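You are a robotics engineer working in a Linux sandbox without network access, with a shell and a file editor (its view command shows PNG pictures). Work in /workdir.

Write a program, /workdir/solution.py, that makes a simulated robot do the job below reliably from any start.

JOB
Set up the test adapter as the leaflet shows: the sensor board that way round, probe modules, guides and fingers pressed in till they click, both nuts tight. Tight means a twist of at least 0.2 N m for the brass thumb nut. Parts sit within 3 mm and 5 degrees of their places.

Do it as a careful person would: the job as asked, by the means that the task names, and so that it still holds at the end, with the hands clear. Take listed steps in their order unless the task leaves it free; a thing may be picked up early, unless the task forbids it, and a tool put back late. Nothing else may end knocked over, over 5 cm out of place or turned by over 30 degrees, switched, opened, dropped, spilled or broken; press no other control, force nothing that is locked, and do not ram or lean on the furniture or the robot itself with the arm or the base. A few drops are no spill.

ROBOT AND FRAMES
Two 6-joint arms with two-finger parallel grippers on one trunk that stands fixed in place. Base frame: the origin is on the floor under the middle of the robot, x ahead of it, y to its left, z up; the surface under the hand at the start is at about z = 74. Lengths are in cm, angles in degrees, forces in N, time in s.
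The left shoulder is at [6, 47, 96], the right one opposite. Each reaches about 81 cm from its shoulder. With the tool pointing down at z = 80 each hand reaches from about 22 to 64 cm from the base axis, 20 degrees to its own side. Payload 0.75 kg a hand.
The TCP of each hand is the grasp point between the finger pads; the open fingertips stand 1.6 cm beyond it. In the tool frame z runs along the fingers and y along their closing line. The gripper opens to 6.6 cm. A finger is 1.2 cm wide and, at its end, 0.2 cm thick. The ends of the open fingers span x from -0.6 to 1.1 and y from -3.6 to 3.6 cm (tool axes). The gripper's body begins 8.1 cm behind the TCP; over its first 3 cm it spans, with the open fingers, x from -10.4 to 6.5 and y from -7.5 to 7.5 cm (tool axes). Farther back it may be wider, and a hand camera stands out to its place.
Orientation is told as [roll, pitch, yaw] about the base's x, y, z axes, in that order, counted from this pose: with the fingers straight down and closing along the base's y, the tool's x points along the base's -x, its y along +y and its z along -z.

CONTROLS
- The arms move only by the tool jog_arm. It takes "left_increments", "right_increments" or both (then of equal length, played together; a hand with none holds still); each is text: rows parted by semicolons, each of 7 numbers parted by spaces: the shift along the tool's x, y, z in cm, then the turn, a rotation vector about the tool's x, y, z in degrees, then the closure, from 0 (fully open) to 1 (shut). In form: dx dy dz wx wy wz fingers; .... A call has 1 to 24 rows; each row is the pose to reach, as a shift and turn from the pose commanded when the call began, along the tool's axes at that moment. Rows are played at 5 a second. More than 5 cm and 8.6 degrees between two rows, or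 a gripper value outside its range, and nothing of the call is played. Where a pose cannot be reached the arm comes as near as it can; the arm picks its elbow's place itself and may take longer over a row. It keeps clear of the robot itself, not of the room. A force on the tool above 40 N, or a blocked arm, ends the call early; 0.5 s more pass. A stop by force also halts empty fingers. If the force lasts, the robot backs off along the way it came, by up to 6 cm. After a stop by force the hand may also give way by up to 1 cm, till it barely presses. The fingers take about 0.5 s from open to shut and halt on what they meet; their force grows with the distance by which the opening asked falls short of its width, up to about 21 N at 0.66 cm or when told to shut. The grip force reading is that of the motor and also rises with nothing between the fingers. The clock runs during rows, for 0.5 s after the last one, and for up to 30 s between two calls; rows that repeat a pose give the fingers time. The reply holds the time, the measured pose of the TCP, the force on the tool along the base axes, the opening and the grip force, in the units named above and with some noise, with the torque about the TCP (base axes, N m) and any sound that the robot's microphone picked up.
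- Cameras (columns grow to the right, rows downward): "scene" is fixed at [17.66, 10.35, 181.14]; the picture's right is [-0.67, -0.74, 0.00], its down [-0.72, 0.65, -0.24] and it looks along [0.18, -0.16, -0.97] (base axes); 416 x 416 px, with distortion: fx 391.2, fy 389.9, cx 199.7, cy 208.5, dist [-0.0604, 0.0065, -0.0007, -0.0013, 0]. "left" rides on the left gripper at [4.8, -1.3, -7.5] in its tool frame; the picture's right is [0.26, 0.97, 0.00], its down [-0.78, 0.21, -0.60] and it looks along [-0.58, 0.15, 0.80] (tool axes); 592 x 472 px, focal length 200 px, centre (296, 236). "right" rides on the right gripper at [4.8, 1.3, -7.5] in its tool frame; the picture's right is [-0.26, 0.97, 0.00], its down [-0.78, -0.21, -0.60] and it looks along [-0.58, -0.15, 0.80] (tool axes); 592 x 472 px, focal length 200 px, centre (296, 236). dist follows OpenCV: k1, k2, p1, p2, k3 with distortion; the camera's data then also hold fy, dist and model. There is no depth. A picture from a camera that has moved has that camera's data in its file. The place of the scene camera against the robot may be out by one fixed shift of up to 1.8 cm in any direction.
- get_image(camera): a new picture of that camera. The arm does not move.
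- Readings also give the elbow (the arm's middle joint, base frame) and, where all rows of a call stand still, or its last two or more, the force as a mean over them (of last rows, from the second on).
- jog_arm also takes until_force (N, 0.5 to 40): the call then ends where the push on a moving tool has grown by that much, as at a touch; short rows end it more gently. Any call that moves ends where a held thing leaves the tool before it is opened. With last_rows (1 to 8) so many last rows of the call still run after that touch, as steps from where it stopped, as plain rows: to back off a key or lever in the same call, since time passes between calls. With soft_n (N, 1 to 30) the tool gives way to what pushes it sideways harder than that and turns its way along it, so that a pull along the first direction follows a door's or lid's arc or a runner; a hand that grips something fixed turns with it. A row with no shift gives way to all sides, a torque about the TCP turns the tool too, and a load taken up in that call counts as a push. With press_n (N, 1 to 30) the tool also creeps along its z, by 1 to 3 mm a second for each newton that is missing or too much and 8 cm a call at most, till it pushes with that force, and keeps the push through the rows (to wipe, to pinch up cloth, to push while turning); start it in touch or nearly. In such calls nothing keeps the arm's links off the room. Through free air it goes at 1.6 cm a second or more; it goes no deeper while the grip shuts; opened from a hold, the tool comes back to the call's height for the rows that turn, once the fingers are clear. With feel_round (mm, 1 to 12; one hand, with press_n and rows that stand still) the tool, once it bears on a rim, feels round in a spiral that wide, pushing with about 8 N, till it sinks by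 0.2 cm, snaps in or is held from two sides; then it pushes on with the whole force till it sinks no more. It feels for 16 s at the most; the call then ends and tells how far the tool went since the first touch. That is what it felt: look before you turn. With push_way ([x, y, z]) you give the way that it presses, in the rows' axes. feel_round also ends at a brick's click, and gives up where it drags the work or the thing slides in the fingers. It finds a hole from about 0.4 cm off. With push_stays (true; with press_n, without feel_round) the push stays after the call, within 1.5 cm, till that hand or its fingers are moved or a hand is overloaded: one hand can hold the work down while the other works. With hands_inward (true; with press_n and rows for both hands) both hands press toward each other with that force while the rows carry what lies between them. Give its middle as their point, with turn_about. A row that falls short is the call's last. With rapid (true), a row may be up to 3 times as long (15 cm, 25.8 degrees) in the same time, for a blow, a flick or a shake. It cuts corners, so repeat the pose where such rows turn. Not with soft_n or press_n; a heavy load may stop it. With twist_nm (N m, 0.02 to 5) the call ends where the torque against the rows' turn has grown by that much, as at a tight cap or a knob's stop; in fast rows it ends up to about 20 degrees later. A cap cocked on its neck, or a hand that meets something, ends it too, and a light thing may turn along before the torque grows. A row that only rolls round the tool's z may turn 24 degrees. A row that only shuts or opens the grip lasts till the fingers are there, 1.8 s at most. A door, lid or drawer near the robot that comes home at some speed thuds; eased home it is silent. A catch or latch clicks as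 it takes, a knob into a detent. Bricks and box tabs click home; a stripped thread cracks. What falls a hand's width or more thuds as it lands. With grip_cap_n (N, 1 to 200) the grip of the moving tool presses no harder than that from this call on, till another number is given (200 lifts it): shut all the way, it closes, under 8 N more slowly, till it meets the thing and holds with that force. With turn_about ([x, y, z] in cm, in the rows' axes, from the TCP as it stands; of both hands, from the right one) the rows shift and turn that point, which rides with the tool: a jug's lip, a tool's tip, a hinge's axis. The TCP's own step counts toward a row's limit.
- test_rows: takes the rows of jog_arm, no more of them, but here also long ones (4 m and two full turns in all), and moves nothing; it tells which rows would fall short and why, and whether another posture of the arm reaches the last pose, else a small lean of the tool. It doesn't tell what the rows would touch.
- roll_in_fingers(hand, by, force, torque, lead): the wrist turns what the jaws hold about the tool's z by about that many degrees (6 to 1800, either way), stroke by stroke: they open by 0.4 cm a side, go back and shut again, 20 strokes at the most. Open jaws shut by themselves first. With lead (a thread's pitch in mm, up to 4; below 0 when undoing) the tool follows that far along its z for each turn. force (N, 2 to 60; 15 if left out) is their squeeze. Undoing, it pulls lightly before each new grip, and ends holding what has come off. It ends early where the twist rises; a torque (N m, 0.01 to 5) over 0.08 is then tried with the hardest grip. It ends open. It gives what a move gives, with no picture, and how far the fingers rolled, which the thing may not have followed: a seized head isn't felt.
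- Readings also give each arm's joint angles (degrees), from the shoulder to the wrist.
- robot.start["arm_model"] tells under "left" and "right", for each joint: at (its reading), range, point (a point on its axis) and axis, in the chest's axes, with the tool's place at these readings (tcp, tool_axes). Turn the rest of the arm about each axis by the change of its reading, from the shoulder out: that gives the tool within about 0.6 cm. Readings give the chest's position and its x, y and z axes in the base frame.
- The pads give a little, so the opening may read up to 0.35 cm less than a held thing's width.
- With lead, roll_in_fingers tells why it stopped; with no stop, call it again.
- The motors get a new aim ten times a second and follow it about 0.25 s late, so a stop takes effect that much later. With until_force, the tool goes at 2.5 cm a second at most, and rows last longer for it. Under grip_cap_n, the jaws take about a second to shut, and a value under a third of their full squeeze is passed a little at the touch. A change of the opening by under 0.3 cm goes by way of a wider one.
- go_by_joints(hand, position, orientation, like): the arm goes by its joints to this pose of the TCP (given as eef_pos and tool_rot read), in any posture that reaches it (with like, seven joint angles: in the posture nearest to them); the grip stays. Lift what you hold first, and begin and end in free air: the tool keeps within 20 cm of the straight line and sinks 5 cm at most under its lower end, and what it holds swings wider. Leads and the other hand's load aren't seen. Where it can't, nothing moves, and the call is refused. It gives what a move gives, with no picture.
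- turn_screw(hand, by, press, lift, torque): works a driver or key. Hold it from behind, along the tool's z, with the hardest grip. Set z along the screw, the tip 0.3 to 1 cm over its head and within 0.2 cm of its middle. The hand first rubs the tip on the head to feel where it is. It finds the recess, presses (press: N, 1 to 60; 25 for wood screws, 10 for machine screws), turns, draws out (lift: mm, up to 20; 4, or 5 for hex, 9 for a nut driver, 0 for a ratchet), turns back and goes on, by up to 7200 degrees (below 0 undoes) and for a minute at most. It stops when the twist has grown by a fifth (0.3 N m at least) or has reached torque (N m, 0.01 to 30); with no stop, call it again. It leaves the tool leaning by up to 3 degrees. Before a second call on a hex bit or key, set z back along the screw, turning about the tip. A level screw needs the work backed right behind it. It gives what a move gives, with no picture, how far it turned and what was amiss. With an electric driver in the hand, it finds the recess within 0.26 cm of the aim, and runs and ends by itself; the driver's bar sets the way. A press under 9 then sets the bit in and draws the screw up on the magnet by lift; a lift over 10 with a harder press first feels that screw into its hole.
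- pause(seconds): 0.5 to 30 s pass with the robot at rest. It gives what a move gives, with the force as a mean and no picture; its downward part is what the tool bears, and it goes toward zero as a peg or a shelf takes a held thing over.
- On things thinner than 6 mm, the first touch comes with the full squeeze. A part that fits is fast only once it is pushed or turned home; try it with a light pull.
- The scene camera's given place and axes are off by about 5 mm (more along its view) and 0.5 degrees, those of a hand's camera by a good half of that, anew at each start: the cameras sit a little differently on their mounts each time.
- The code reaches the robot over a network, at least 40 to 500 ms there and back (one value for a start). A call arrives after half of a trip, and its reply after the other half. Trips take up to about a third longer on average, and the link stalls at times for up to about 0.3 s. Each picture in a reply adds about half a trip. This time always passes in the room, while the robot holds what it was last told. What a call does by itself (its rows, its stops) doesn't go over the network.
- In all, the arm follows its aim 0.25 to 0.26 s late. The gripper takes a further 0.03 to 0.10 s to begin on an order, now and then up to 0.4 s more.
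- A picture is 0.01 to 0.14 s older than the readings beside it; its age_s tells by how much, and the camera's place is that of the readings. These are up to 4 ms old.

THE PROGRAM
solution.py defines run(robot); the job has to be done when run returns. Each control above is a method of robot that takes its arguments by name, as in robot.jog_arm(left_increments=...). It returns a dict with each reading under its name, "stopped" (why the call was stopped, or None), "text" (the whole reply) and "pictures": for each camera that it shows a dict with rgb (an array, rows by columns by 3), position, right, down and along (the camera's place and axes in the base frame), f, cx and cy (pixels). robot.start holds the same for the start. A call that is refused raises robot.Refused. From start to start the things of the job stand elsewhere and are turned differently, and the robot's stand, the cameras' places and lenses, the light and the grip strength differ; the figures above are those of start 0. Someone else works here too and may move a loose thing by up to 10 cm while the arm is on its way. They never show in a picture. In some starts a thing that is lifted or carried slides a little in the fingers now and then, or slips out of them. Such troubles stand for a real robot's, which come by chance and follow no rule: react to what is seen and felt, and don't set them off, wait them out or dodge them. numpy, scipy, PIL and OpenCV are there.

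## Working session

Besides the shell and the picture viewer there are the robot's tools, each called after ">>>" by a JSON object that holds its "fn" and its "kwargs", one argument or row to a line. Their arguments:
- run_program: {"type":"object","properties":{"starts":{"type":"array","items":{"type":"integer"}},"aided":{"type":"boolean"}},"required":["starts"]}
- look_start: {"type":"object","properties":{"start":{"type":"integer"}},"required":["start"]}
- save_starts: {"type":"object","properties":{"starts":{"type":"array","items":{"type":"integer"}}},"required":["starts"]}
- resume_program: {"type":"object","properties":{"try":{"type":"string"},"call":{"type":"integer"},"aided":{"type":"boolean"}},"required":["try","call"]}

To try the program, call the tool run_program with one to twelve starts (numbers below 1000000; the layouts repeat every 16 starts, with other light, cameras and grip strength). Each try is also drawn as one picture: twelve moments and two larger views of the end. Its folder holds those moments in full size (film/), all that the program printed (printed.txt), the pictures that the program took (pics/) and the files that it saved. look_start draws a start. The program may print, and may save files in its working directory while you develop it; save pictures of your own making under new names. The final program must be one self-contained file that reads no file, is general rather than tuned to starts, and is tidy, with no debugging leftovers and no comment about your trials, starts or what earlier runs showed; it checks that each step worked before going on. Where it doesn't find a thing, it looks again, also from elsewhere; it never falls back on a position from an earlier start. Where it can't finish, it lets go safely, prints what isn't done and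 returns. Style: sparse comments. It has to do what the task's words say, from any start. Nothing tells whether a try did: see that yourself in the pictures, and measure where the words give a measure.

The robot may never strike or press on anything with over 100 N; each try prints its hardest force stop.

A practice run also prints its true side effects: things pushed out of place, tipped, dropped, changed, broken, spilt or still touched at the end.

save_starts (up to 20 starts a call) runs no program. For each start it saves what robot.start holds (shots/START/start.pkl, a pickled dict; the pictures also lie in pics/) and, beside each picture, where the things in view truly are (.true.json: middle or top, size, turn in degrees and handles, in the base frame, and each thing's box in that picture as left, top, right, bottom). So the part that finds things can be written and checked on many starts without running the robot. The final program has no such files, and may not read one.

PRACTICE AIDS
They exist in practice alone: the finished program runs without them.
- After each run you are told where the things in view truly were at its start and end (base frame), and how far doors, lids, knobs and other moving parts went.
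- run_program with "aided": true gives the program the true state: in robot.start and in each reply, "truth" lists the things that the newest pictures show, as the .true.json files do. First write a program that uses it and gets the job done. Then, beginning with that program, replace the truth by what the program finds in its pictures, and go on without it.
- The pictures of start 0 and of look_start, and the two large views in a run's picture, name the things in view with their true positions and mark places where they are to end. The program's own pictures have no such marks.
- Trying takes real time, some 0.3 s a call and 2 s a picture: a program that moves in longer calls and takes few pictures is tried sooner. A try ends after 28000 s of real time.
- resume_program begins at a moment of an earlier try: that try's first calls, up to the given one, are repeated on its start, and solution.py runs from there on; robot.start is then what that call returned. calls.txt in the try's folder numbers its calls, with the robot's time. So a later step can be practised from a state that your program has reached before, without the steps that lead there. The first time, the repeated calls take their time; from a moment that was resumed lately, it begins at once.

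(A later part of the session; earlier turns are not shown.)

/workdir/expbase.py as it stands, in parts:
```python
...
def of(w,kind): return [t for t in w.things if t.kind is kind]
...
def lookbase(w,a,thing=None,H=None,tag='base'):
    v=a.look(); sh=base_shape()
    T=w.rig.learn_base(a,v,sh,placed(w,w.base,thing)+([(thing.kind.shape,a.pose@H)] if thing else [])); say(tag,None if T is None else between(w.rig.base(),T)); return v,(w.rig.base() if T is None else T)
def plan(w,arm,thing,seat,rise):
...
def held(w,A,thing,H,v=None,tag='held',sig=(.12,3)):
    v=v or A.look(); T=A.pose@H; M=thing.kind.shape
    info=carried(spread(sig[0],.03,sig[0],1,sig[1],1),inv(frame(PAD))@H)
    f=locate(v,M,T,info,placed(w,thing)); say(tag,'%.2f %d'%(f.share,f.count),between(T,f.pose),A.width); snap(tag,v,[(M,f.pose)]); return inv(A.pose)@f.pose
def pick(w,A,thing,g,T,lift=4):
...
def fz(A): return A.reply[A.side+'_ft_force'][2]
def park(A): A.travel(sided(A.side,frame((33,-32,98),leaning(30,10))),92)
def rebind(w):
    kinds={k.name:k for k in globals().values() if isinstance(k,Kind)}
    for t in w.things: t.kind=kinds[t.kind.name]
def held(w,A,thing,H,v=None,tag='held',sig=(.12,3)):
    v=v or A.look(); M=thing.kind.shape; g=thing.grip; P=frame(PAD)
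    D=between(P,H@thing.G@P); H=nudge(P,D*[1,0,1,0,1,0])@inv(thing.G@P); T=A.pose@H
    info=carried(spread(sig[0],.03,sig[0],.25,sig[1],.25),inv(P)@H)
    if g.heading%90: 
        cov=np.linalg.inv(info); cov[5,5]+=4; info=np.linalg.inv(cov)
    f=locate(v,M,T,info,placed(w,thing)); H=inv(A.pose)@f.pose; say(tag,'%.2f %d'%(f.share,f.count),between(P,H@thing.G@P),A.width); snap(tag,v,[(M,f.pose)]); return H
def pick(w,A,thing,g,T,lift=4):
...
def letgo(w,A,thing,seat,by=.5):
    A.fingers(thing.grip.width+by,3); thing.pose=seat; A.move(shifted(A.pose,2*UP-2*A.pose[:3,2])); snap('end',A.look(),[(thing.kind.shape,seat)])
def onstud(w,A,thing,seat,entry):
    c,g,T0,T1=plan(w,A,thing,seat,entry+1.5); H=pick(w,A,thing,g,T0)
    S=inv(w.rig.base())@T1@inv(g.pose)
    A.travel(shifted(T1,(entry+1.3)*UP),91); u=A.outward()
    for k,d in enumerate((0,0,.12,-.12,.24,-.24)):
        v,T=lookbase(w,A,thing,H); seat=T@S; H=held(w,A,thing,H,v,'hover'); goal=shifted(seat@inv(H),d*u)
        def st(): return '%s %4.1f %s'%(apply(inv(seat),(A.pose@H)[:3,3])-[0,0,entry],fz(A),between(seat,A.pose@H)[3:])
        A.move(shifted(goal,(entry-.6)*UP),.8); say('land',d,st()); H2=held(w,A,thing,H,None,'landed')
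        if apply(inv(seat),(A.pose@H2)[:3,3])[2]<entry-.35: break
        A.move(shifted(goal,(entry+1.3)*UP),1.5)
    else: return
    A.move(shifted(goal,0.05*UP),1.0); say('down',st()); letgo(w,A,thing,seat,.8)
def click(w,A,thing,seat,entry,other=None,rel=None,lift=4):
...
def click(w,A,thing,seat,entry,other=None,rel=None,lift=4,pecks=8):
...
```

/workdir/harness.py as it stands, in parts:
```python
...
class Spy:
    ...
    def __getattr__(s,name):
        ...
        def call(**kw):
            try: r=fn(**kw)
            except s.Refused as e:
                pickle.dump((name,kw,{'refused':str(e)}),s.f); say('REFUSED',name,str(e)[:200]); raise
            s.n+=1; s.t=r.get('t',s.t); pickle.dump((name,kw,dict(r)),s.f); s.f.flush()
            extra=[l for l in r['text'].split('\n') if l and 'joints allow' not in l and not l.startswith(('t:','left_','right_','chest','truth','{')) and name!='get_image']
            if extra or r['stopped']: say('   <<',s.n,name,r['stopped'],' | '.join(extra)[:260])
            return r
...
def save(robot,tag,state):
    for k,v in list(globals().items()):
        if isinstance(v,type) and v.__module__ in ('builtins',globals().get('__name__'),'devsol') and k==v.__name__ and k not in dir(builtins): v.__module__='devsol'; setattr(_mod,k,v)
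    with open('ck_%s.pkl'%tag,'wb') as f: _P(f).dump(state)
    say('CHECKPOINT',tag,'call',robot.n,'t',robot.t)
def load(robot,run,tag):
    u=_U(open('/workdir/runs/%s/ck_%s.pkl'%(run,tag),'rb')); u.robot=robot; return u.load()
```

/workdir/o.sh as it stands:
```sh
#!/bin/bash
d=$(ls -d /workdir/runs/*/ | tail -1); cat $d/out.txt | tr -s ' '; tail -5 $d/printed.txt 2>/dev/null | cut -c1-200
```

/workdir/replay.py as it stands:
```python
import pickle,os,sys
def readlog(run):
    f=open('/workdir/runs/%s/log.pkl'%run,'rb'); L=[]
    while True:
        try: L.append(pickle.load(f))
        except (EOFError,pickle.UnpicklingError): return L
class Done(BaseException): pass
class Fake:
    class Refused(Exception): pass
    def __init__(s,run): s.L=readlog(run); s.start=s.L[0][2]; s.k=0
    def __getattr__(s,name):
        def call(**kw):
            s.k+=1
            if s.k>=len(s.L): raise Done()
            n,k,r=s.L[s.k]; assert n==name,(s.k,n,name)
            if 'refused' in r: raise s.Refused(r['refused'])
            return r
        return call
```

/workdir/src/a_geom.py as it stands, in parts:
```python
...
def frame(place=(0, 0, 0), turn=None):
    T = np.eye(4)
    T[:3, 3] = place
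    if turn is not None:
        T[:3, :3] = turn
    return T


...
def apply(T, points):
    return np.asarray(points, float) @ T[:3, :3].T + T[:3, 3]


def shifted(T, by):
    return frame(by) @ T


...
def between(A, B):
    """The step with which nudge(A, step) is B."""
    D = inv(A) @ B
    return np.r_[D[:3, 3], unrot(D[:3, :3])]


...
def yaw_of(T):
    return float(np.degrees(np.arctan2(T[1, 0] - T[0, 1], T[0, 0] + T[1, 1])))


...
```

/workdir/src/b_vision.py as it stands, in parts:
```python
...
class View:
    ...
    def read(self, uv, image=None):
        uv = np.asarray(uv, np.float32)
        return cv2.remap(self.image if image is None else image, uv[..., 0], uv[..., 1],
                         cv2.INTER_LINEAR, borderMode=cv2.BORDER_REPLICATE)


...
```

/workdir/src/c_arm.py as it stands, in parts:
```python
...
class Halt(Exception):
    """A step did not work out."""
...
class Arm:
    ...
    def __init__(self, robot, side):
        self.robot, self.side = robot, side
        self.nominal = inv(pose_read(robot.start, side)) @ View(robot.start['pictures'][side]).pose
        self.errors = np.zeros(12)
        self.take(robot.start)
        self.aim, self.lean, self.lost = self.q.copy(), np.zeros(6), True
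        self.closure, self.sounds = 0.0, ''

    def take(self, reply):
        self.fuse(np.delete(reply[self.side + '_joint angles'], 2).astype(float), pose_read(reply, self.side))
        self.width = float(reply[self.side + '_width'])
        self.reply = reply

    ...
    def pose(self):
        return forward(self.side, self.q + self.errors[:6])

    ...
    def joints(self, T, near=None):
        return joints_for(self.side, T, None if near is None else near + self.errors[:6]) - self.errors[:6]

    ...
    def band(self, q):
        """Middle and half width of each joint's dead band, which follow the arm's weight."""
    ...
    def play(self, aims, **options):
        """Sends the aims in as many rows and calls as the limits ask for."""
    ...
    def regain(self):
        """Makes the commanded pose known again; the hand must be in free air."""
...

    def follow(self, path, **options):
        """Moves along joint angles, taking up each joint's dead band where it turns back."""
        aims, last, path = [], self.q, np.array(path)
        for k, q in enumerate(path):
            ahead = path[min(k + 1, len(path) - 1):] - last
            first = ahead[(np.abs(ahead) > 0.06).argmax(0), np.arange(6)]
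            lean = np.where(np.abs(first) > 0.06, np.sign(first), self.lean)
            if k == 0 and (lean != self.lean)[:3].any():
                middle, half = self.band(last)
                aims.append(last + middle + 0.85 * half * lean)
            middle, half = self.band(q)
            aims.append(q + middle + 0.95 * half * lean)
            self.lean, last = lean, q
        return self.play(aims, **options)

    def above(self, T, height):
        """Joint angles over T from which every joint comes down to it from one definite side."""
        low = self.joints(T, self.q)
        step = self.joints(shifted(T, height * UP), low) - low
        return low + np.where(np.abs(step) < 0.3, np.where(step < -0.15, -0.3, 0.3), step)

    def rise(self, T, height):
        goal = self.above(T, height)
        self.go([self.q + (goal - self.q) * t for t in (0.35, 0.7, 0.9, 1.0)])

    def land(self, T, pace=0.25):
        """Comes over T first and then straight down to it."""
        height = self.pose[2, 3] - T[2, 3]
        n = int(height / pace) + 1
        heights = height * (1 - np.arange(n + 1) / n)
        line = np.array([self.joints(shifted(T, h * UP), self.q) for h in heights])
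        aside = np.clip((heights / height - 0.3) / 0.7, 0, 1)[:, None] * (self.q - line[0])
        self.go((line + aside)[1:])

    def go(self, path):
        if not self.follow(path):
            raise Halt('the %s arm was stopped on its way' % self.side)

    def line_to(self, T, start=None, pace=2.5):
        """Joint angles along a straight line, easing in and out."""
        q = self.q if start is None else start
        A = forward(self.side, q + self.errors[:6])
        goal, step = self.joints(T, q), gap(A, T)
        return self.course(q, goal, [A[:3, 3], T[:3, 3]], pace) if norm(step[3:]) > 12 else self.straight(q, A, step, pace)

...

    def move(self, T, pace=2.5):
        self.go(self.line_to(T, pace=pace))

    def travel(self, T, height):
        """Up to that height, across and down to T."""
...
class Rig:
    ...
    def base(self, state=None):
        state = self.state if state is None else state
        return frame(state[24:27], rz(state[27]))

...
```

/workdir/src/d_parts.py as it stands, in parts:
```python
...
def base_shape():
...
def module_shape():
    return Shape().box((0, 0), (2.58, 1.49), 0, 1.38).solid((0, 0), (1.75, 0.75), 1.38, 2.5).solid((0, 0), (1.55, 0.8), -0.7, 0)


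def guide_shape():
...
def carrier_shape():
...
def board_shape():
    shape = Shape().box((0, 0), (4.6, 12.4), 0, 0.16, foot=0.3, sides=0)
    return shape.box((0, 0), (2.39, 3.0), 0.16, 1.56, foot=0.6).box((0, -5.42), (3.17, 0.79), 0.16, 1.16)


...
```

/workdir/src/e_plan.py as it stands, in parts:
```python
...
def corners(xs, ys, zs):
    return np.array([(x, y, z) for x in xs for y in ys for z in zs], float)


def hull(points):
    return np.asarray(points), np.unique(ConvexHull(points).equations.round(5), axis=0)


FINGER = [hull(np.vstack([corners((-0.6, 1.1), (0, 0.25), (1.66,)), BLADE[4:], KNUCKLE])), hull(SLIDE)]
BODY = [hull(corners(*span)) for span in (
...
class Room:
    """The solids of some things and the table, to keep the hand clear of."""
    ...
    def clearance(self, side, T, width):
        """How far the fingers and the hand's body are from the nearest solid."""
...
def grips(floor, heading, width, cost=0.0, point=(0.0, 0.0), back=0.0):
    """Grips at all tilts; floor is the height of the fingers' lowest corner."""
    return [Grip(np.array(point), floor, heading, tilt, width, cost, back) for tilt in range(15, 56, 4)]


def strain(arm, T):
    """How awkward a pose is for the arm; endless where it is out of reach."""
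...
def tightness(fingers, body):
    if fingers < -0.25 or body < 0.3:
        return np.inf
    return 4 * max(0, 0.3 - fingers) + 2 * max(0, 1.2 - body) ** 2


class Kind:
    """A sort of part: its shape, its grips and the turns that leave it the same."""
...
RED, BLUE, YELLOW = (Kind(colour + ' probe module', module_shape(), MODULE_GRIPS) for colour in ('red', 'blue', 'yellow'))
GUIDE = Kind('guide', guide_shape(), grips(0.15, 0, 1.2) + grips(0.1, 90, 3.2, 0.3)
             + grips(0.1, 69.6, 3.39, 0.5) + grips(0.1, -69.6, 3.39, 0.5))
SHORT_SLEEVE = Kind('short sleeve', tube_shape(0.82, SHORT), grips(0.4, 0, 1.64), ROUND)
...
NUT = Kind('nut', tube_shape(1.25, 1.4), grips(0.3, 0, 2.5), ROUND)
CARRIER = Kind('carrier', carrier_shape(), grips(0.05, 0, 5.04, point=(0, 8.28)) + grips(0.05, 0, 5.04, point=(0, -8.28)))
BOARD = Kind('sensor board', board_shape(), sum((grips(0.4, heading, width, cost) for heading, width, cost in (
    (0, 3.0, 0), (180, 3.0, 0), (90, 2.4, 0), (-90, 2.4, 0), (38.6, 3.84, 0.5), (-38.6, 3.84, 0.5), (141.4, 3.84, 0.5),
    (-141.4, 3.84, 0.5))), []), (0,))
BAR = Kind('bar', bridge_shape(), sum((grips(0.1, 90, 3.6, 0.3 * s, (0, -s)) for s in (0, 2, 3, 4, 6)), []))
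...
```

```bash
cd /workdir; python3 - <<'E'
s=open('src/e_plan.py').read()
s=s.replace("""    if fingers < -0.25 or body < 0.3:
        return np.inf
    return 4 * max(0, 0.3 - fingers)""","""    if fingers < 0.0 or body < 0.3:
        return np.inf
    return 4 * max(0, 0.3 - fingers)""")
s=s.replace("CARRIER = Kind('carrier', carrier_shape(), grips(0.05, 0, 5.04, point=(0, 8.28)) + grips(0.05, 0, 5.04, point=(0, -8.28)))","CARRIER = Kind('carrier', carrier_shape(), grips(0.1, 0, 5.04, point=(0, 8.28)) + grips(0.1, 0, 5.04, point=(0, -8.28)))")
s=s.replace("grips(0.1, 90, 3.2, 0.3)","grips(0.2, 90, 3.2)").replace("grips(0.1, 69.6, 3.39, 0.5) + grips(0.1, -69.6, 3.39, 0.5)","grips(0.15, 69.6, 3.39, 0.5) + grips(0.15, -69.6, 3.39, 0.5)")
open('src/e_plan.py','w').write(s)
E
cat > t14.py <<'E'
exec(open('harness.py').read());exec(open('expbase.py').read())
w=load(None,'018_start0','calib'); B=shifted(w.rig.base(),-.08*UP)
M=module_shape()
def best(arm,kind,seat,room,open_=.3,rise=2.5,n=2):
    out=[]
    for g in kind.grips:
        for s in kind.turns:
            T=seat@s@g.pose; c=max(strain(arm,T),strain(arm,shifted(T,(0,0,rise))))
            if c<np.inf:
                cl=room.clearance(arm.side,T,g.width+open_); out.append((float(round(c+g.cost+tightness(*cl),2)),-round(float(cl[0]),2),round(g.heading+yaw_of(s)),g.tilt,np.round(cl,2).tolist(),arm.joints(T).round().tolist()))
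    for o in sorted(out)[:n]: print('   ',arm.side,o[0],o[2:])
placed=[(base_shape(),B)]
for k in range(6):
    seat=B@frame((0,(2.5-k)*1.9,0)); print('slot',k); best(w.A,RED,seat,Room(placed),n=1); placed.append((M,seat))
seat=B@frame((0,0,SHORT)); print('carrier'); best(w.L,CARRIER,seat,Room(placed+[(carrier_shape(),seat)]),rise=8.5); placed.append((carrier_shape(),seat))
for i in (1,-1):
    seat=B@frame((0,i*6.84,2.6)); print('guide',i)
    for a in (w.A,w.L): best(a,GUIDE,seat,Room(placed))
    placed.append((guide_shape(),seat))
seat=B@frame((0,0,2.6)); print('board')
for a in (w.L,w.A): best(a,BOARD,seat,Room(placed+[(board_shape(),seat)]),n=3)
placed.append((board_shape(),seat))
seat=B@frame((0,0,5.6)); print('bar')
for a in (w.L,w.A): best(a,BAR,seat,Room(placed),n=3,rise=4.5)
E
python3 t14.py
```

```text
slot 0
    right 1.36 (60, 43, [0.27, 1.95], [38.0, 65.0, 45.0, 28.0, 35.0, -47.0])
slot 1
    right inf (60, 55, [-0.0, -0.07], [35.0, 60.0, 63.0, 76.0, 24.0, -96.0])
slot 2
    right inf (60, 55, [-0.0, -1.23], [33.0, 58.0, 68.0, 81.0, 25.0, -103.0])
slot 3
    right inf (60, 43, [-0.1, -1.28], [33.0, 57.0, 62.0, 40.0, 31.0, -64.0])
slot 4
    right inf (60, 23, [-0.27, 0.11], [34.0, 66.0, 36.0, 10.0, 61.0, -35.0])
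slot 5
    right 5.12 (90, 55, [0.3, 0.33], [22.0, 68.0, 47.0, 60.0, 62.0, -104.0])
carrier
    left inf (0, 35, [-0.08, 3.0], [47.0, 67.0, 34.0, -31.0, 57.0, 61.0])
    left inf (0, 39, [-0.09, 3.0], [48.0, 65.0, 41.0, -38.0, 52.0, 67.0])
guide 1
    right 4.32 (70, 51, [0.15, 0.76], [36.0, 68.0, 38.0, 44.0, 40.0, -66.0])
    right 4.97 (70, 55, [0.15, 0.63], [36.0, 67.0, 44.0, 55.0, 36.0, -77.0])
    left 1.76 (-70, 35, [0.15, 2.36], [35.0, 65.0, 38.0, 24.0, 51.0, -44.0])
    left 1.85 (-70, 39, [0.14, 2.43], [34.0, 62.0, 45.0, 30.0, 45.0, -50.0])
guide -1
    right 1.06 (90, 35, [0.2, 2.32], [25.0, 63.0, 40.0, 33.0, 68.0, -82.0])
    right 1.24 (0, 35, [0.13, 3.0], [41.0, 53.0, 61.0, -35.0, 46.0, 56.0])
board
    left 2.89 (-39, 47, [0.15, 0.79], [46.0, 65.0, 42.0, -13.0, 27.0, 18.0])
    left 3.23 (-39, 51, [0.14, 0.75], [46.0, 63.0, 48.0, -19.0, 19.0, 24.0])
    left 3.57 (-39, 43, [0.15, 0.86], [46.0, 68.0, 33.0, -10.0, 36.0, 14.0])
    right 1.34 (39, 31, [0.15, 1.3], [39.0, 60.0, 45.0, -2.0, 46.0, -4.0])
    right 1.5 (39, 35, [0.15, 1.1], [39.0, 57.0, 53.0, -2.0, 38.0, -4.0])
    right 1.57 (0, 39, [0.14, 3.0], [47.0, 65.0, 39.0, -37.0, 55.0, 58.0])
bar
    right 2.54 (90, 43, [1.94, 2.63], [25.0, 63.0, 39.0, 41.0, 67.0, -84.0])
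    right 2.54 (90, 47, [1.65, 1.72], [25.0, 64.0, 39.0, 46.0, 66.0, -87.0])
    right 2.71 (90, 39, [1.43, 3.0], [25.0, 61.0, 41.0, 37.0, 68.0, -83.0])
```

```bash
cd /workdir; python3 - <<'E'
s=open('src/e_plan.py').read()
s=s.replace("FINGER = [hull(np.vstack([corners((-0.6, 1.1), (0, 0.25), (1.66,)), BLADE[4:], KNUCKLE])), hull(SLIDE)]",
"FINGER = [hull(np.vstack([corners((-0.6, 1.1), (0, 0.22), (1.66,)), corners((-2.8, 2.5), (0.4, 2.95), (-4.3, -5.9))])),\n          hull(SLIDE)]")
open('src/e_plan.py','w').write(s)
E
cat > t17.py <<'E'
exec(open('harness.py').read());exec(open('expbase.py').read())
w=load(None,'018_start0','calib'); B=shifted(w.rig.base(),-.08*UP); A=w.A
M=module_shape(); S=lambda k,h=0:B@frame((0,(2.5-k)*1.9,h))
for k,head,wd in ((1,60,2.98),(2,60,2.98),(3,0,1.5),(4,0,1.5),(5,0,1.5)):
  room=Room([(base_shape(),B)]+[(M,S(j)) for j in range(k)])
  for floor,back in ((.3,.35),(.3,.5),(.5,.35)) if head else ((.7,0),(.9,0),(.9,-.4),(.9,.4)):
    o=[]
    for g in grips(floor,head,wd,back=back):
        if strain(A,S(k)@g.pose)<3 and len(o)<3: o.append('%d: %s b%.1f'%(g.tilt,np.array([room.clearance('right',S(k,h)@g.pose,wd)[0] for h in (0,.4,.6,.8)]),room.clearance('right',S(k)@g.pose,wd)[1]))
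    print(k,floor,back,' | '.join(o))
E
python3 t17.py | tr -s ' '
```

```text
1 0.3 0.35 35: [-0.15 0.01 0.12 0.12] b2.3 | 39: [-0.12 0.07 0.13 0.13] b1.5 | 43: [-0.09 0.12 0.17 0.17] b0.9
1 0.3 0.5 35: [-0.11 0.1 0.25 0.25] b2.2 | 39: [-0.08 0.16 0.28 0.27] b1.4 | 43: [-0.05 0.22 0.3 0.3 ] b0.7
1 0.5 0.35 35: [-0.08 0.12 0.12 0.12] b2.4 | 39: [-0.05 0.13 0.13 0.14] b1.6 | 43: [-0.03 0.17 0.17 0.17] b0.9
2 0.3 0.35 31: [-0.2 -0.03 0.1 0.1 ] b1.5 | 35: [-0.15 0.01 0.12 0.12] b1.0 | 39: [-0.12 0.07 0.13 0.13] b0.2
2 0.3 0.5 31: [-0.15 0.03 0.2 0.24] b1.5 | 35: [-0.11 0.1 0.25 0.25] b0.8 | 39: [-0.08 0.16 0.28 0.27] b0.1
2 0.5 0.35 31: [-0.11 0.1 0.1 0.1 ] b1.5 | 35: [-0.08 0.12 0.12 0.12] b1.1 | 39: [-0.05 0.13 0.13 0.14] b0.3
3 0.7 0 35: [-0.25 -0.11 -0.05 0.02] b2.6 | 39: [-0.24 -0.11 -0.05 0.01] b2.9 | 43: [-0.24 -0.12 -0.05 0.01] b3.0
3 0.9 0 35: [-0.18 -0.05 0.02 0.09] b2.8 | 39: [-0.18 -0.05 0.01 0.08] b3.0 | 43: [-0.18 -0.05 0.01 0.07] b3.0
3 0.9 -0.4 35: [-0.28 -0.14 -0.07 0.04] b2.5 | 39: [-0.28 -0.16 -0.09 0. ] b2.8 | 43: [-0.29 -0.17 -0.11 -0.05] b3.0
3 0.9 0.4 31: [-0.1 0.04 0.12 0.19] b2.7 | 35: [-0.09 0.05 0.12 0.19] b3.0 | 39: [-0.1 0.05 0.12 0.18] b3.0
4 0.7 0 27: [-0.26 -0.11 -0.04 0.04] b2.1 | 31: [-0.26 -0.11 -0.04 0.03] b2.3 | 35: [-0.25 -0.11 -0.05 0.02] b2.6
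4 0.9 0 27: [-0.18 -0.04 0.04 0.11] b2.3 | 31: [-0.18 -0.04 0.03 0.1 ] b2.5 | 35: [-0.18 -0.05 0.02 0.09] b2.8
4 0.9 -0.4 31: [-0.27 -0.13 -0.02 0.06] b2.3 | 35: [-0.28 -0.14 -0.07 0.04] b2.5 | 39: [-0.28 -0.16 -0.09 0. ] b2.8
4 0.9 0.4 27: [-0.11 0.04 0.11 0.19] b2.5 | 31: [-0.1 0.04 0.12 0.19] b2.7 | 35: [-0.09 0.05 0.12 0.19] b3.0
5 0.7 0 23: [-0.26 -0.11 -0.03 0.05] b1.9 | 27: [-0.26 -0.11 -0.04 0.04] b2.1 | 31: [-0.26 -0.11 -0.04 0.03] b2.3
5 0.9 0 23: [-0.18 -0.03 0.05 0.12] b2.1 | 27: [-0.18 -0.04 0.04 0.11] b2.3 | 31: [-0.18 -0.04 0.03 0.1 ] b2.5
5 0.9 -0.4 23: [-0.25 -0.06 0.01 0.09] b1.9 | 27: [-0.26 -0.08 -0. 0.07] b2.1 | 31: [-0.27 -0.13 -0.02 0.06] b2.3
5 0.9 0.4 23: [-0.12 0.03 0.11 0.19] b2.2 | 27: [-0.11 0.04 0.11 0.19] b2.5 | 31: [-0.1 0.04 0.12 0.19] b2.7
```

```bash
cd /workdir; cat >> expbase.py <<'E'
def board(w,A,thing,seat):
    c,g,T0,T1=plan(w,A,thing,seat,3); H=pick(w,A,thing,g,T0,5); S=inv(w.rig.base())@T1@inv(g.pose)
    A.travel(shifted(T1,2.8*UP),90)
    v,T=lookbase(w,A,thing,H); seat=T@S; H=held(w,A,thing,H,v,'hover'); goal=seat@inv(H)
    A.land(goal); say('land',between(seat,A.pose@H),fz(A)); held(w,A,thing,H); letgo(w,A,thing,seat,.8)
E
cat > exp.py <<'E'
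def run(robot):
    robot=Spy(robot); w=load(robot,'021_start0','carrier'); L,A=w.L,w.A; B=w.rig.base(); rebind(w); park(L)
    C=of(w,CARRIER)[0]
    for t,i in zip(of(w,GUIDE)[::-1],(-1,1)):
        click(w,A,t,B@frame((0,i*6.84,SHORT+PLATE)),.62,C,frame((0,0,SHORT)))
        save(robot,'guide%d'%i,w)
    park(A)
    board(w,L,of(w,BOARD)[0],B@frame((0,0,SHORT+PLATE)))
    s=of(w,TALL_SLEEVE); onstud(w,L,s[1],B@frame((0,STUD,2.6)),STUD_TOP-2.6); park(L)
    onstud(w,A,s[0],B@frame((0,-STUD,2.6)),STUD_TOP-2.6)
    save(robot,'tall',w)
E
```

```text
(no output)
```

>>> {"fn": "resume_program", "kwargs": {
  "try": "021_start0",
  "call": 77
}}

```text
start 0: the program ran to its end; ended at 271 s after 89 calls; force stops 0; side effects: none; picture: runs/024_start0/film.png
truly, at the start (base frame, cm): white board carrier middle [38.7, 26.1, 75.8], turned -106.0 degrees; green sensor board middle [47.1, 23.7, 76.0], turned -106.0 degrees; brown bridge bar middle [54.7, 21.5, 75.7], turned -106.0 degrees; short black sleeve middle [43.7, -11.7, 74.9], turned -129.0 degrees; tall silver sleeve middle [43.5, -0.1, 75.5], turned -101.0 degrees; short black sleeve middle [50.0, 2.5, 74.9], turned -61.0 degrees; tall silver sleeve middle [39.8, -7.6, 75.5], turned -73.0 degrees; red probe module middle [46.1, -18.8, 76.1], turned -107.0 degrees; blue probe module middle [43.3, -28.0, 76.1], turned -107.0 degrees; yellow probe module middle [51.6, -20.5, 76.1], turned -107.0 degrees; yellow probe module middle [50.2, -25.1, 76.1], turned -107.0 degrees; red probe module middle [44.7, -23.4, 76.1], turned -107.0 degrees; blue probe module middle [41.9, -32.6, 76.1], turned -107.0 degrees; black board guide middle [48.9, -29.7, 75.7], turned -107.0 degrees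; brass thumb nut middle [62.6, -40.3, 74.7], turned -94.0 degrees; black board guide middle [47.5, -34.3, 75.7], turned -107.0 degrees
truly, at the end (base frame, cm): white board carrier middle [58.5, -4.3, 78.6], turned -90.0 degrees; green sensor board middle [58.5, -4.3, 79.6], turned -90.0 degrees; brown bridge bar middle [54.7, 21.5, 75.7], turned -106.0 degrees; tall silver sleeve middle [58.4, 5.3, 80.3], turned -116.0 degrees; short black sleeve middle [58.6, 5.3, 77.1], turned -54.0 degrees; tall silver sleeve middle [58.5, -13.7, 80.3], turned -73.0 degrees; red probe module middle [46.2, -18.9, 76.1], turned -106.0 degrees; blue probe module middle [43.5, -28.1, 76.1], turned -106.0 degrees; yellow probe module middle [51.7, -20.5, 76.1], turned -106.0 degrees; yellow probe module middle [50.4, -25.1, 76.1], turned -106.0 degrees; red probe module middle [44.8, -23.5, 76.1], turned -106.0 degrees; blue probe module middle [42.1, -32.7, 76.1], turned -106.0 degrees; black board guide middle [58.5, 2.6, 79.4], turned -90.0 degrees; brass thumb nut middle [62.6, -40.3, 74.7], turned -94.0 degrees; black board guide middle [58.5, -11.1, 79.3], turned -90.0 degrees; brass thumb nut middle [70.1, -35.4, 74.7], turned -105.0 degrees
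```

```bash
cd /workdir; ./o.sh
```

```text
plan right guide cost 2.34 69.6 23 [ 10.41 29.35 113.12 36.33 27.99 -80.21] [ 30.06 60.08 43.02 15.08 62.83 -50.8 ]
sight tray 0.72 208 [-0.01 -0.01 0.07 -0.02 -0.03 0.34]
grip 3.28 20.8 [ 0.12 0.1 0. -0.01 -0.2 -0.06] [ 0.1 0.09 0.02 0.06 -0.08 -0.09]
lifted 0.77 40 [-0.27 0. 0.04 0.23 -0.93 0.56] 3.28
CHECKPOINT hover call 9 t 144.8
base [ 0.09 0.01 0.03 -0.06 -0.05 -0.1 ]
host 0.75 [-0.08 0.04 -0.01 0.01 -0.02 0.06]
hover 0.66 33 [-0.27 0. 0.06 0.02 -0.55 0.04] 3.28
land [0 0] [0. 0.] [-0.09 0. 0.52] 3.6 [-0.11 0.17 0.13]
 (4, 0) [-0.02 0.04 0.39] 4.4 [0.22 0.05 0.11]
 << 14 jog_arm None heard: snap
 4 [-0.04 -0.02 0.07] 4.0 [0.18 0.06 0.11]
after 0.80 25 [-0.28 0.01 0.08 0.05 -0.03 0.1 ] 3.28
CHECKPOINT guide-1 call 19 t 154.7
plan right guide cost 6.58 69.6 51 [ 7.92 35.07 121.15 111.26 39.63 -155.35] [ 36.4 68.04 38.53 43.84 39.77 -66.35]
sight tray 0.74 187 [ 0.13 0.16 0.05 -0.04 -0.34 -0.13]
grip 3.29 21.3 [-0.2 0.07 -0.02 0.04 -0.13 -0.02] [-0.3 0.01 -0.02 -0.1 0.23 0. ]
lifted 0.71 38 [ 0.01 -0. -0.12 0.62 2.02 0.55] 3.29
CHECKPOINT hover call 29 t 173.6
base [ 0.02 0.04 -0.02 0.02 0.05 0.02]
host 0.56 [ 0.01 0.05 0.03 0.02 -0.03 0.08]
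hover 0.72 38 [-0.01 -0. -0.09 0.17 2.63 0.15] 3.29
land [0 0] [0. 0.] [-0.01 0.2 0.66] 6.1 [0.02 0.49 0.03]
land [0 0] [-0.01 0.14] [0.03 0.11 0.68] 5.2 [ 0.03 -0.02 0.02]
 (4, 0) [ 0.02 -0.01 0.21] 5.9 [ 0.01 -0.05 0.18]
 << 36 jog_arm None heard: snap
 4 [ 0.08 -0.02 0.14] 8.8 [ 0.14 -0.29 0.26]
after 0.86 46 [-0.03 0. -0.08 0.16 2.16 0.12] 3.29
 << 38 jog_arm None heard: pop
CHECKPOINT guide1 call 41 t 186.5
plan left sensor board cost 4.36 -38.6 47 [ 18.79 32.8 121.13 -64.66 -29.42 35.52] [ 46.22 64.88 42.02 -13.01 27.1 17.81]
sight sensor board 0.77 159 [-0.24 -0.11 0.07 -0.04 -0.12 0.53]
grip 3.72 21.4 [ 0.16 -0.05 0.21 -0.3 -0.41 0.11] [ 0.1 -0.02 0.22 -0.07 -0.19 -0. ]
lifted 0.63 104 [-0.28 -0.03 -0.07 0.91 -0.81 1.14] 3.72
base [ 0.02 -0.02 0.05 -0.01 -0.01 -0.02]
hover 0.72 116 [-0.26 -0. -0.1 -0.28 -1.6 0.01] 3.72
land [ 0.05 -0.01 0.11 0.16 -0.09 0.06] 3.4
held 0.79 56 [-0.3 -0.01 -0.06 -0.1 -0.05 -0.13] 3.72
plan left tall sleeve cost 0.81 0 31 [52.38 46.46 80.69 -6.14 22.25 9.87] [ 37.18 55.95 51.04 6.99 43.1 -13.28]
sight tall sleeve 0.49 25 [-0.05 -0.05 0. 0. 0. -0. ]
grip 1.69 21.2 [-0.08 0.04 -0.04 -0.07 -0.11 0.14] [-0.2 -0.04 0.03 -0.21 0.15 -0.26]
lifted 0.33 15 [ 0.04 0. -0.12 -0.01 1.07 0.01] 1.58
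base [-0.01 0.01 -0.02 -0.02 -0.05 -0.01]
hover 0.47 22 [ 0.04 -0. -0.15 -0. 0.1 0. ] 1.58
land 0 [-0.06 0.05 -0.89] 2.6 [-0.01 0.38 0.09]
landed 0.45 21 [ 0.06 0. -0.19 -0.02 -0.27 0.01] 1.58
down [-0.06 0.05 -5.8 ] 4.0 [-0. 0.17 0.14]
plan right tall sleeve cost 0.65 0 19 [49.5 38.97 92.2 -2.61 32.61 -2.4 ] [32.07 53.57 52.62 0.04 57.65 -9.74]
sight tall sleeve 0.52 26 [ 0.02 -0.17 0. 0. -0.01 -0. ]
grip 1.63 20.9 [ 0.02 0.08 -0.04 0.15 0.05 -0.08] [ 0.03 0.11 0.05 0.23 -0.05 -0.07]
lifted 0.41 18 [-0.17 -0. -0.06 0.02 -0.89 -0.01] 1.63
base [-0.01 -0.02 -0.01 -0.03 -0.03 -0.02]
hover 0.49 22 [-0.16 0. -0.08 0.02 -0.52 -0.01] 1.63
land 0 [-0.08 -0.07 -0.74] 1.8 [-0.08 0.1 -0.02]
landed 0.47 21 [-0.14 0.01 -0.09 0.01 -1.83 -0.01] 1.61
down [-0.07 -0.03 -5.7 ] 4.4 [-0.07 0.2 0.16]
CHECKPOINT tall call 89 t 271.1
```

```bash
cd /workdir
cat >> expbase.py <<'E'
def putdown(w,A,thing,seat):
    c,g,T0,T1=plan(w,A,thing,seat,3); H=pick(w,A,thing,g,T0,5); seat=T1@inv(g.pose)
    A.travel(shifted(seat@inv(H),2*UP),86); H=held(w,A,thing,H); A.land(shifted(seat@inv(H),-.05*UP)); say('put',between(seat,A.pose@H),fz(A)); letgo(w,A,thing,seat,1.2)
def twostud(w,A,thing,seat,entry):
    c,g,T0,T1=plan(w,A,thing,seat,entry+1.5); H=pick(w,A,thing,g,T0,5)
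    S=inv(w.rig.base())@T1@inv(g.pose); near=np.sign(apply(g.pose,PAD)[1]); P=frame((0,near*STUD,0))
    def tipped(h,a,yaw=0): return seat@frame((0,0,h))@P@frame(turn=rx(-near*a)@rz(yaw))@inv(P)@inv(H)
    def st(H): X=inv(seat)@A.pose@H; return '%s %s %4.1f %s'%(apply(X,(0,near*STUD,0))-[0,near*STUD,entry],apply(X,(0,-near*STUD,0))+[0,near*STUD,-entry],fz(A),A.reply[A.side+'_moment'])
    seat=w.rig.base()@S
    A.travel(tipped(entry+1.5,3),91); save(A.robot,'hover',(w,H))
    for k in range(3):
        v,T=lookbase(w,A,thing,H); seat=T@S; H=held(w,A,thing,H,v,'hover')
        A.land(tipped(entry-.5,3)); say('land',st(H)); H2=held(w,A,thing,H,None,'landed'); say('  seen',st(H2))
        if apply(inv(seat)@A.pose@H2,(0,near*STUD,0))[2]<entry-.3: break
        A.rise(tipped(entry,3),1.5)
    else: raise Halt('near')
    A.move(tipped(entry-.9,0),.5); say('level',st(H)); H2=held(w,A,thing,H,None,'level'); say('  seen',st(H2))
    if apply(inv(seat)@A.pose@H2,(0,-near*STUD,0))[2]>entry-.3: raise Halt('far')
    A.move(tipped(.05,0),.8); say('down',st(H)); held(w,A,thing,H,None,'low')
    letgo(w,A,thing,seat)
E
cat > exp.py <<'E'
def run(robot):
    robot=Spy(robot); w=load(robot,'024_start0','tall'); L,A=w.L,w.A; B=w.rig.base(); rebind(w); park(A)
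    bar=of(w,BAR)[0]; putdown(w,L,bar,frame((33,0,74.08))); park(L); save(robot,'staged',w)
    twostud(w,A,bar,B@frame((0,0,5.6)),STUD_TOP-5.6); save(robot,'bar',w)
    nut=of(w,NUT)[0]; seat=B@frame((0,-STUD,STUD_TOP)); thing=nut
    c,g,T0,T1=plan(w,A,thing,seat,1.5); H=pick(w,A,thing,g,T0); S=inv(B)@T1@inv(g.pose)
    A.travel(shifted(T1,1.3*UP),90); v,T=lookbase(w,A,thing,H); seat=T@S; H=held(w,A,thing,H,v,'hover')
    A.land(shifted(seat@inv(H),-.5*UP)); say('land',between(seat,A.pose@H),fz(A)); H=held(w,A,thing,H)
    save(robot,'nut',(w,H,seat))
E
```

```text
(no output)
```

>>> {"fn": "resume_program", "kwargs": {
  "try": "024_start0",
  "call": 166
}}

```text
start 0: the program crashed; ended at 303 s after 18 calls; force stops 1, the hardest at 44 N; side effects: none; picture: runs/025_start0/film.png
truly, at the start (base frame, cm): white board carrier middle [38.7, 26.1, 75.8], turned -106.0 degrees; green sensor board middle [47.1, 23.7, 76.0], turned -106.0 degrees; brown bridge bar middle [54.7, 21.5, 75.7], turned -106.0 degrees; short black sleeve middle [43.7, -11.7, 74.9], turned -129.0 degrees; tall silver sleeve middle [43.5, -0.1, 75.5], turned -101.0 degrees; short black sleeve middle [50.0, 2.5, 74.9], turned -61.0 degrees; tall silver sleeve middle [39.8, -7.6, 75.5], turned -73.0 degrees; red probe module middle [46.1, -18.8, 76.1], turned -107.0 degrees; blue probe module middle [43.3, -28.0, 76.1], turned -107.0 degrees; yellow probe module middle [51.6, -20.5, 76.1], turned -107.0 degrees; yellow probe module middle [50.2, -25.1, 76.1], turned -107.0 degrees; red probe module middle [44.7, -23.4, 76.1], turned -107.0 degrees; blue probe module middle [41.9, -32.6, 76.1], turned -107.0 degrees; black board guide middle [48.9, -29.7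, 75.7], turned -107.0 degrees; brass thumb nut middle [62.6, -40.3, 74.7], turned -94.0 degrees; black board guide middle [47.5, -34.3, 75.7], turned -107.0 degrees
truly, at the end (base frame, cm): white board carrier middle [58.5, -4.3, 78.6], turned -90.0 degrees; green sensor board middle [58.5, -4.3, 79.6], turned -90.0 degrees; brown bridge bar middle [32.3, -0.3, 74.5], turned -90.0 degrees; tall silver sleeve middle [58.4, 5.3, 80.3], turned -102.0 degrees; tall silver sleeve middle [41.0, -11.2, 74.8], turned -3.0 degrees; red probe module middle [46.2, -18.9, 76.1], turned -106.0 degrees; blue probe module middle [43.5, -28.1, 76.1], turned -106.0 degrees; yellow probe module middle [51.7, -20.5, 76.1], turned -106.0 degrees; yellow probe module middle [50.4, -25.1, 76.1], turned -106.0 degrees; red probe module middle [44.8, -23.5, 76.1], turned -106.0 degrees; blue probe module middle [42.1, -32.7, 76.1], turned -106.0 degrees; black board guide middle [58.5, 2.6, 79.4], turned -90.0 degrees; brass thumb nut middle [62.6, -40.3, 74.7], turned -94.0 degrees; black board guide middle [58.5, -11.1, 79.3], turned -90.0 degrees; brass thumb nut middle [70.1, -35.4, 74.7], turned -105.0 degrees; white pressure finger middle [64.0, -22.1, 77.1], turned -105.0 degrees
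Traceback (most recent call last):
  File "/workdir/exp.py", line 4, in run
    twostud(w,A,bar,B@frame((0,0,5.6)),STUD_TOP-5.6); save(robot,'bar',w)
    ~~~~~~~^^^^^^^^^^^^^^^^^^^^^^^^^^^^^^^^^^^^^^^^^
  File "/workdir/expbase.py", line 138, in twostud
    c,g,T0,T1=plan(w,A,thing,seat,entry+1.5); H=pick(w,A,thing,g,T0,5)
                                                ~~~~^^^^^^^^^^^^^^^^^^
  File "/workdir/expbase.py", line 59, in pick
    A.fingers(min(g.width+1.2,OPEN),1); A.travel(shifted(T,4*UP),90)
                                        ~~~~~~~~^^^^^^^^^^^^^^^^^^^^
  File "/workdir/src/c_arm.py", line 227, in travel
    self.go(self.course(self.q, self.joints(T), [here, *top, there], turning=turning))
    ~~~~~~~^^^^^^^^^^^^^^^^^^^^^^^^^^^^^^^^^^^^^^^^^^^^^^^^^^^^^^^^^^^^^^^^^^^^^^^^^^^
  File "/workdir/src/c_arm.py", line 181, in go
    raise Halt('the %s arm was stopped on its way' % self.side)
devsol.Halt: the right arm was stopped on its way
```

```bash
cd /workdir; ./o.sh
```

```text
 << 1 jog_arm None stops so far: 1, the hardest at 44 N
plan left bar cost 0.98 90 15 [ 22.83 53.03 62.66 15.16 64. -88.74] [ 58.19 45.44 80.55 10.53 42.23 -38.18]
 << 2 jog_arm None stops so far: 1, the hardest at 44 N
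 << 3 jog_arm None stops so far: 1, the hardest at 44 N
 << 4 jog_arm None stops so far: 1, the hardest at 44 N
sight bar 0.88 121 [-0.22 0.01 0.08 -0.03 0.02 0.66]
 << 6 jog_arm None stops so far: 1, the hardest at 44 N
 << 7 jog_arm None stops so far: 1, the hardest at 44 N
grip 3.59 20.8 [-0.09 0.02 0.34 -0.2 -0.29 -0.09] [-0.1 0.01 0.37 0.09 -0.32 -0.18]
 << 8 jog_arm None stops so far: 1, the hardest at 44 N
lifted 0.89 117 [-0.07 -0.01 -0.42 0.02 0.38 0.09] 3.59
 << 10 jog_arm None stops so far: 1, the hardest at 44 N
held 0.88 115 [-0.06 -0.01 -0.44 0.03 0.46 0.07] 3.59
 << 12 jog_arm None stops so far: 1, the hardest at 44 N
put [ 0.13 0.02 0.42 -0.29 -0.33 0.36] 17.8
 << 13 jog_arm None stops so far: 1, the hardest at 44 N
 << 14 jog_arm None stops so far: 1, the hardest at 44 N
 << 16 jog_arm None stops so far: 1, the hardest at 44 N
CHECKPOINT staged call 16 t 300.4
plan right bar cost 4.75 90 39 [ 46.31 36.33 110.78 81.99 28.47 -124.23] [ 24.64 61.22 40.49 37.13 68.66 -82.61]
 << 17 jog_arm None stops so far: 1, the hardest at 44 N
 << 18 jog_arm None right hand out of reach, approached as far as the arm can: row 4 (row 4: the arm would meet the robot's body; short by 2.2 cm and 2.0 degrees) | stops so far: 1, the hardest at 44 N
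    self.go(self.course(self.q, self.joints(T), [here, *top, there], turning=turning))
    ~~~~~~~^^^^^^^^^^^^^^^^^^^^^^^^^^^^^^^^^^^^^^^^^^^^^^^^^^^^^^^^^^^^^^^^^^^^^^^^^^^
  File "/workdir/src/c_arm.py", line 181, in go
    raise Halt('the %s arm was stopped on its way' % self.side)
devsol.Halt: the right arm was stopped on its way
```

```bash
cd /workdir; ls runs/025_start0/film | tr '\n' ' '; sed -n '148,170p' runs/025_start0/calls.txt | tr '\n' ';'; echo; sed -n '148,170p' runs/024_start0/calls.txt | tr '\n' ';'; python3 - <<'E'
from replay import readlog
L=readlog('025_start0'); print(L[0][2]['text'][:900]); print(L[-1][1]); print(L[-2][2]['right_joint angles'],L[-1][2]['right_joint angles'],L[-1][2]['left_eef_pos'],L[-1][2]['right_eef_pos'])
E
```

```text
00_124s.png 01_134s.png 02_153s.png 03_162s.png 04_174s.png 05_197s.png 06_211s.png 07_236s.png 08_249s.png 09_262s.png 10_294s.png 11_303s.png 148 242.8 s jog_arm;149 244.3 s jog_arm;150 244.4 s get_image;151 248.6 s jog_arm;152 249.7 s jog_arm;153 253.5 s jog_arm;154 253.6 s get_image;155 255.7 s jog_arm;156 257.2 s jog_arm;157 259.0 s jog_arm;158 259.1 s get_image;159 260.2 s jog_arm;160 260.2 s get_image;161 262.3 s jog_arm;162 262.4 s get_image;163 265.0 s jog_arm;164 266.4 s jog_arm;165 267.9 s jog_arm;166 268.0 s get_image;167 272.0 s jog_arm;168 273.0 s jog_arm;169 276.0 s jog_arm;170 278.8 s jog_arm;
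148 243.0 s jog_arm;149 244.5 s jog_arm;150 244.6 s get_image;151 248.9 s jog_arm;152 249.9 s jog_arm;153 253.8 s jog_arm;154 253.8 s get_image;155 255.9 s jog_arm;156 257.5 s jog_arm;157 259.2 s jog_arm;158 259.3 s get_image;159 263.2 s jog_arm;160 263.3 s get_image;161 265.4 s jog_arm;162 265.4 s get_image;163 268.1 s jog_arm;164 269.5 s jog_arm;165 271.1 s jog_arm;166 271.1 s get_image;taken
{'right_increments': '2.4994 3.1123 0.8321 -0.2728 -0.4701 -3.0419 0.2727;5.3223 5.6817 1.8017 -0.6278 -0.9881 -6.1252 0.2727;8.3652 7.6838 2.9201 -1.0748 -1.5406 -9.2480 0.2727;11.5242 9.1131 4.1974 -1.6219 -2.1126 -12.4082 0.2727;11.0494 9.3388 4.2710 -1.8336 -1.6072 -12.6785 0.2727;10.5821 9.5827 4.3721 -2.7421 -1.2629 -13.2170 0.2727;10.0486 9.8614 4.4870 -3.7998 -0.9768 -13.8679 0.2727;9.4195 10.1903 4.6216 -5.0634 -0.7731 -14.6806 0.2727;8.6695 10.5825 4.7808 -6.5771 -0.7009 -15.7066 0.2727;7.7789 11.0486 4.9680 -8.3648 -0.8311 -16.9959 0.2727;6.7341 11.5956 5.1849 -10.4218 -1.2492 -18.5915 0.2727;5.5283 12.2269 5.4317 -12.7092 -2.0445 -20.5240 0.2727;4.1619 12.9417 5.7066 -15.1520 -3.2983 -22.8055 0.2727;2.6430 13.7353 6.0065 -17.6421 -5.0703 -25.4261 0.2727;0.9864 14.5991 6.3268 -20.0478 -7.3876 -28.3527 0.2727;-0.7864 15.5210 6.6621 -22.2270 -10.2366 -31.5311 0.2727;-2.6485 16.4858 7.0065 -24.0452 -13.5605 -34.8907 0.2727'}
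[54.3, -31.3, 0.0, 147.7, -4.6, 55.7, 9.0] [102.0, -36.4, 0.0, 161.8, -12.0, 50.0, 51.2] [32.92, 31.84, 97.58] [6.38, -33.4, 86.66]
```

View /workdir/runs/025_start0/film.png

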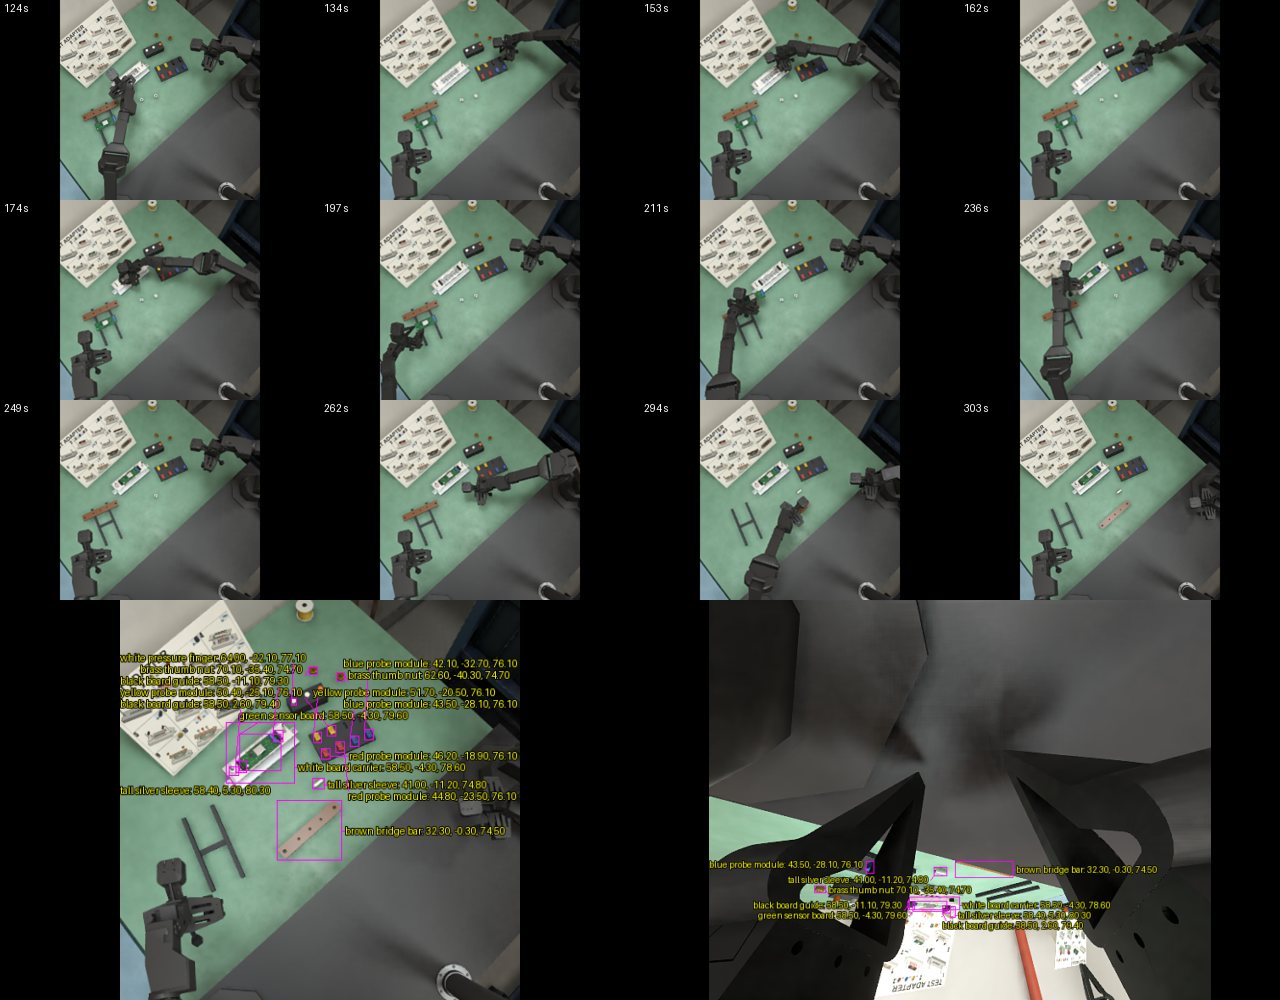

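```bash
cd /workdir
python3 - <<'E'
s=open('src/c_arm.py').read()
s=s.replace("""        self.closure, self.sounds = 0.0, ''
""","""        self.trim, self.closure, self.sounds = np.zeros((2, 6)), 0.0, ''
""")
a=s.index("    def follow(self, path"); b=s.index("    def above(")
s=s[:a]+'''    def offset(self, q, lean):
        """How far the aim must lie from q for the joints to come to rest there from that side."""
        middle, half = self.band(q)
        return middle + 0.95 * half * lean + np.where(lean > 0, self.trim[1], self.trim[0]) * np.abs(lean)

    def follow(self, path, free=True):
        """Moves along joint angles, taking up each joint's dead band; a move through free air teaches the trim."""
        aims, last, path, run = [], self.q, np.array(path), np.zeros(6)
        for k, q in enumerate(path):
            ahead = path[min(k + 1, len(path) - 1):] - last
            first = ahead[(np.abs(ahead) > 0.06).argmax(0), np.arange(6)]
            lean = np.where(np.abs(first) > 0.06, np.sign(first), self.lean)
            if k == 0 and (lean != self.lean)[:3].any():
                aims.append(last + 0.9 * self.offset(last, lean) + 0.1 * self.offset(last, self.lean))
            aims.append(q + self.offset(q, lean))
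            run = np.where(lean == self.lean, run, 0) + np.abs(q - last)
            self.lean, last = lean, q
        if not self.play(aims):
            raise Halt('the %s arm was stopped on its way' % self.side)
        for j in np.flatnonzero((run > 0.25) & free):
            side = int(self.lean[j] > 0)
            self.trim[side, j] = np.clip(self.trim[side, j] + 0.5 * np.clip(last[j] - self.q[j], -0.5, 0.5), -0.8, 0.8)

'''+s[b:]
a=s.index("    def go(self, path):"); b=s.index("    def line_to(")
s=s[:a]+s[b:]
s=s.replace("self.go((line + aside)[1:])","self.follow((line + aside)[1:], free=False)").replace("self.go(","self.follow(")
s=s.replace("""    def move(self, T, pace=2.5):
        self.follow(self.line_to(T, pace=pace))""","""    def move(self, T, pace=2.5, free=True):
        self.follow(self.line_to(T, pace=pace), free)""")
open('src/c_arm.py','w').write(s)
E
cat >> expbase.py <<'E'
def resync(w,robot):
    rebind(w)
    for a in (w.L,w.A):
        a.trim=getattr(a,'trim',np.zeros((2,6)))
        a.take(robot.start if 'left_width' in robot.start else robot.pause(seconds=.5)); a.regain()
E
sed -i 's/A.move(tipped(entry-.9,0),.5)/A.move(tipped(entry-.9,0),.5,False)/; s/A.move(tipped(.05,0),.8)/A.move(tipped(.05,0),.8,False)/; s/A.move(shifted(goal,0.05\*UP),1.0)/A.move(shifted(goal,0.05*UP),1.0,False)/; s/A.move(shifted(goal,(entry-.6)\*UP),.8)/A.land(shifted(goal,(entry-.6)*UP))/' expbase.py
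sed -i "s/'joints allow' not in l and/'joints allow' not in l and 'stops so far' not in l and/" harness.py
python3 - <<'E'
s=open('/workdir/exp.py').read()
s=s.replace("rebind(w); park(A)","resync(w,robot)\n    s=of(w,TALL_SLEEVE)[0]; s.pose=frame((40.4,-7.4,74)); onstud(w,A,s,B@frame((0,-STUD,2.6)),STUD_TOP-2.6); park(A)")
open('/workdir/exp.py','w').write(s)
E
```

```text
(no output)
```

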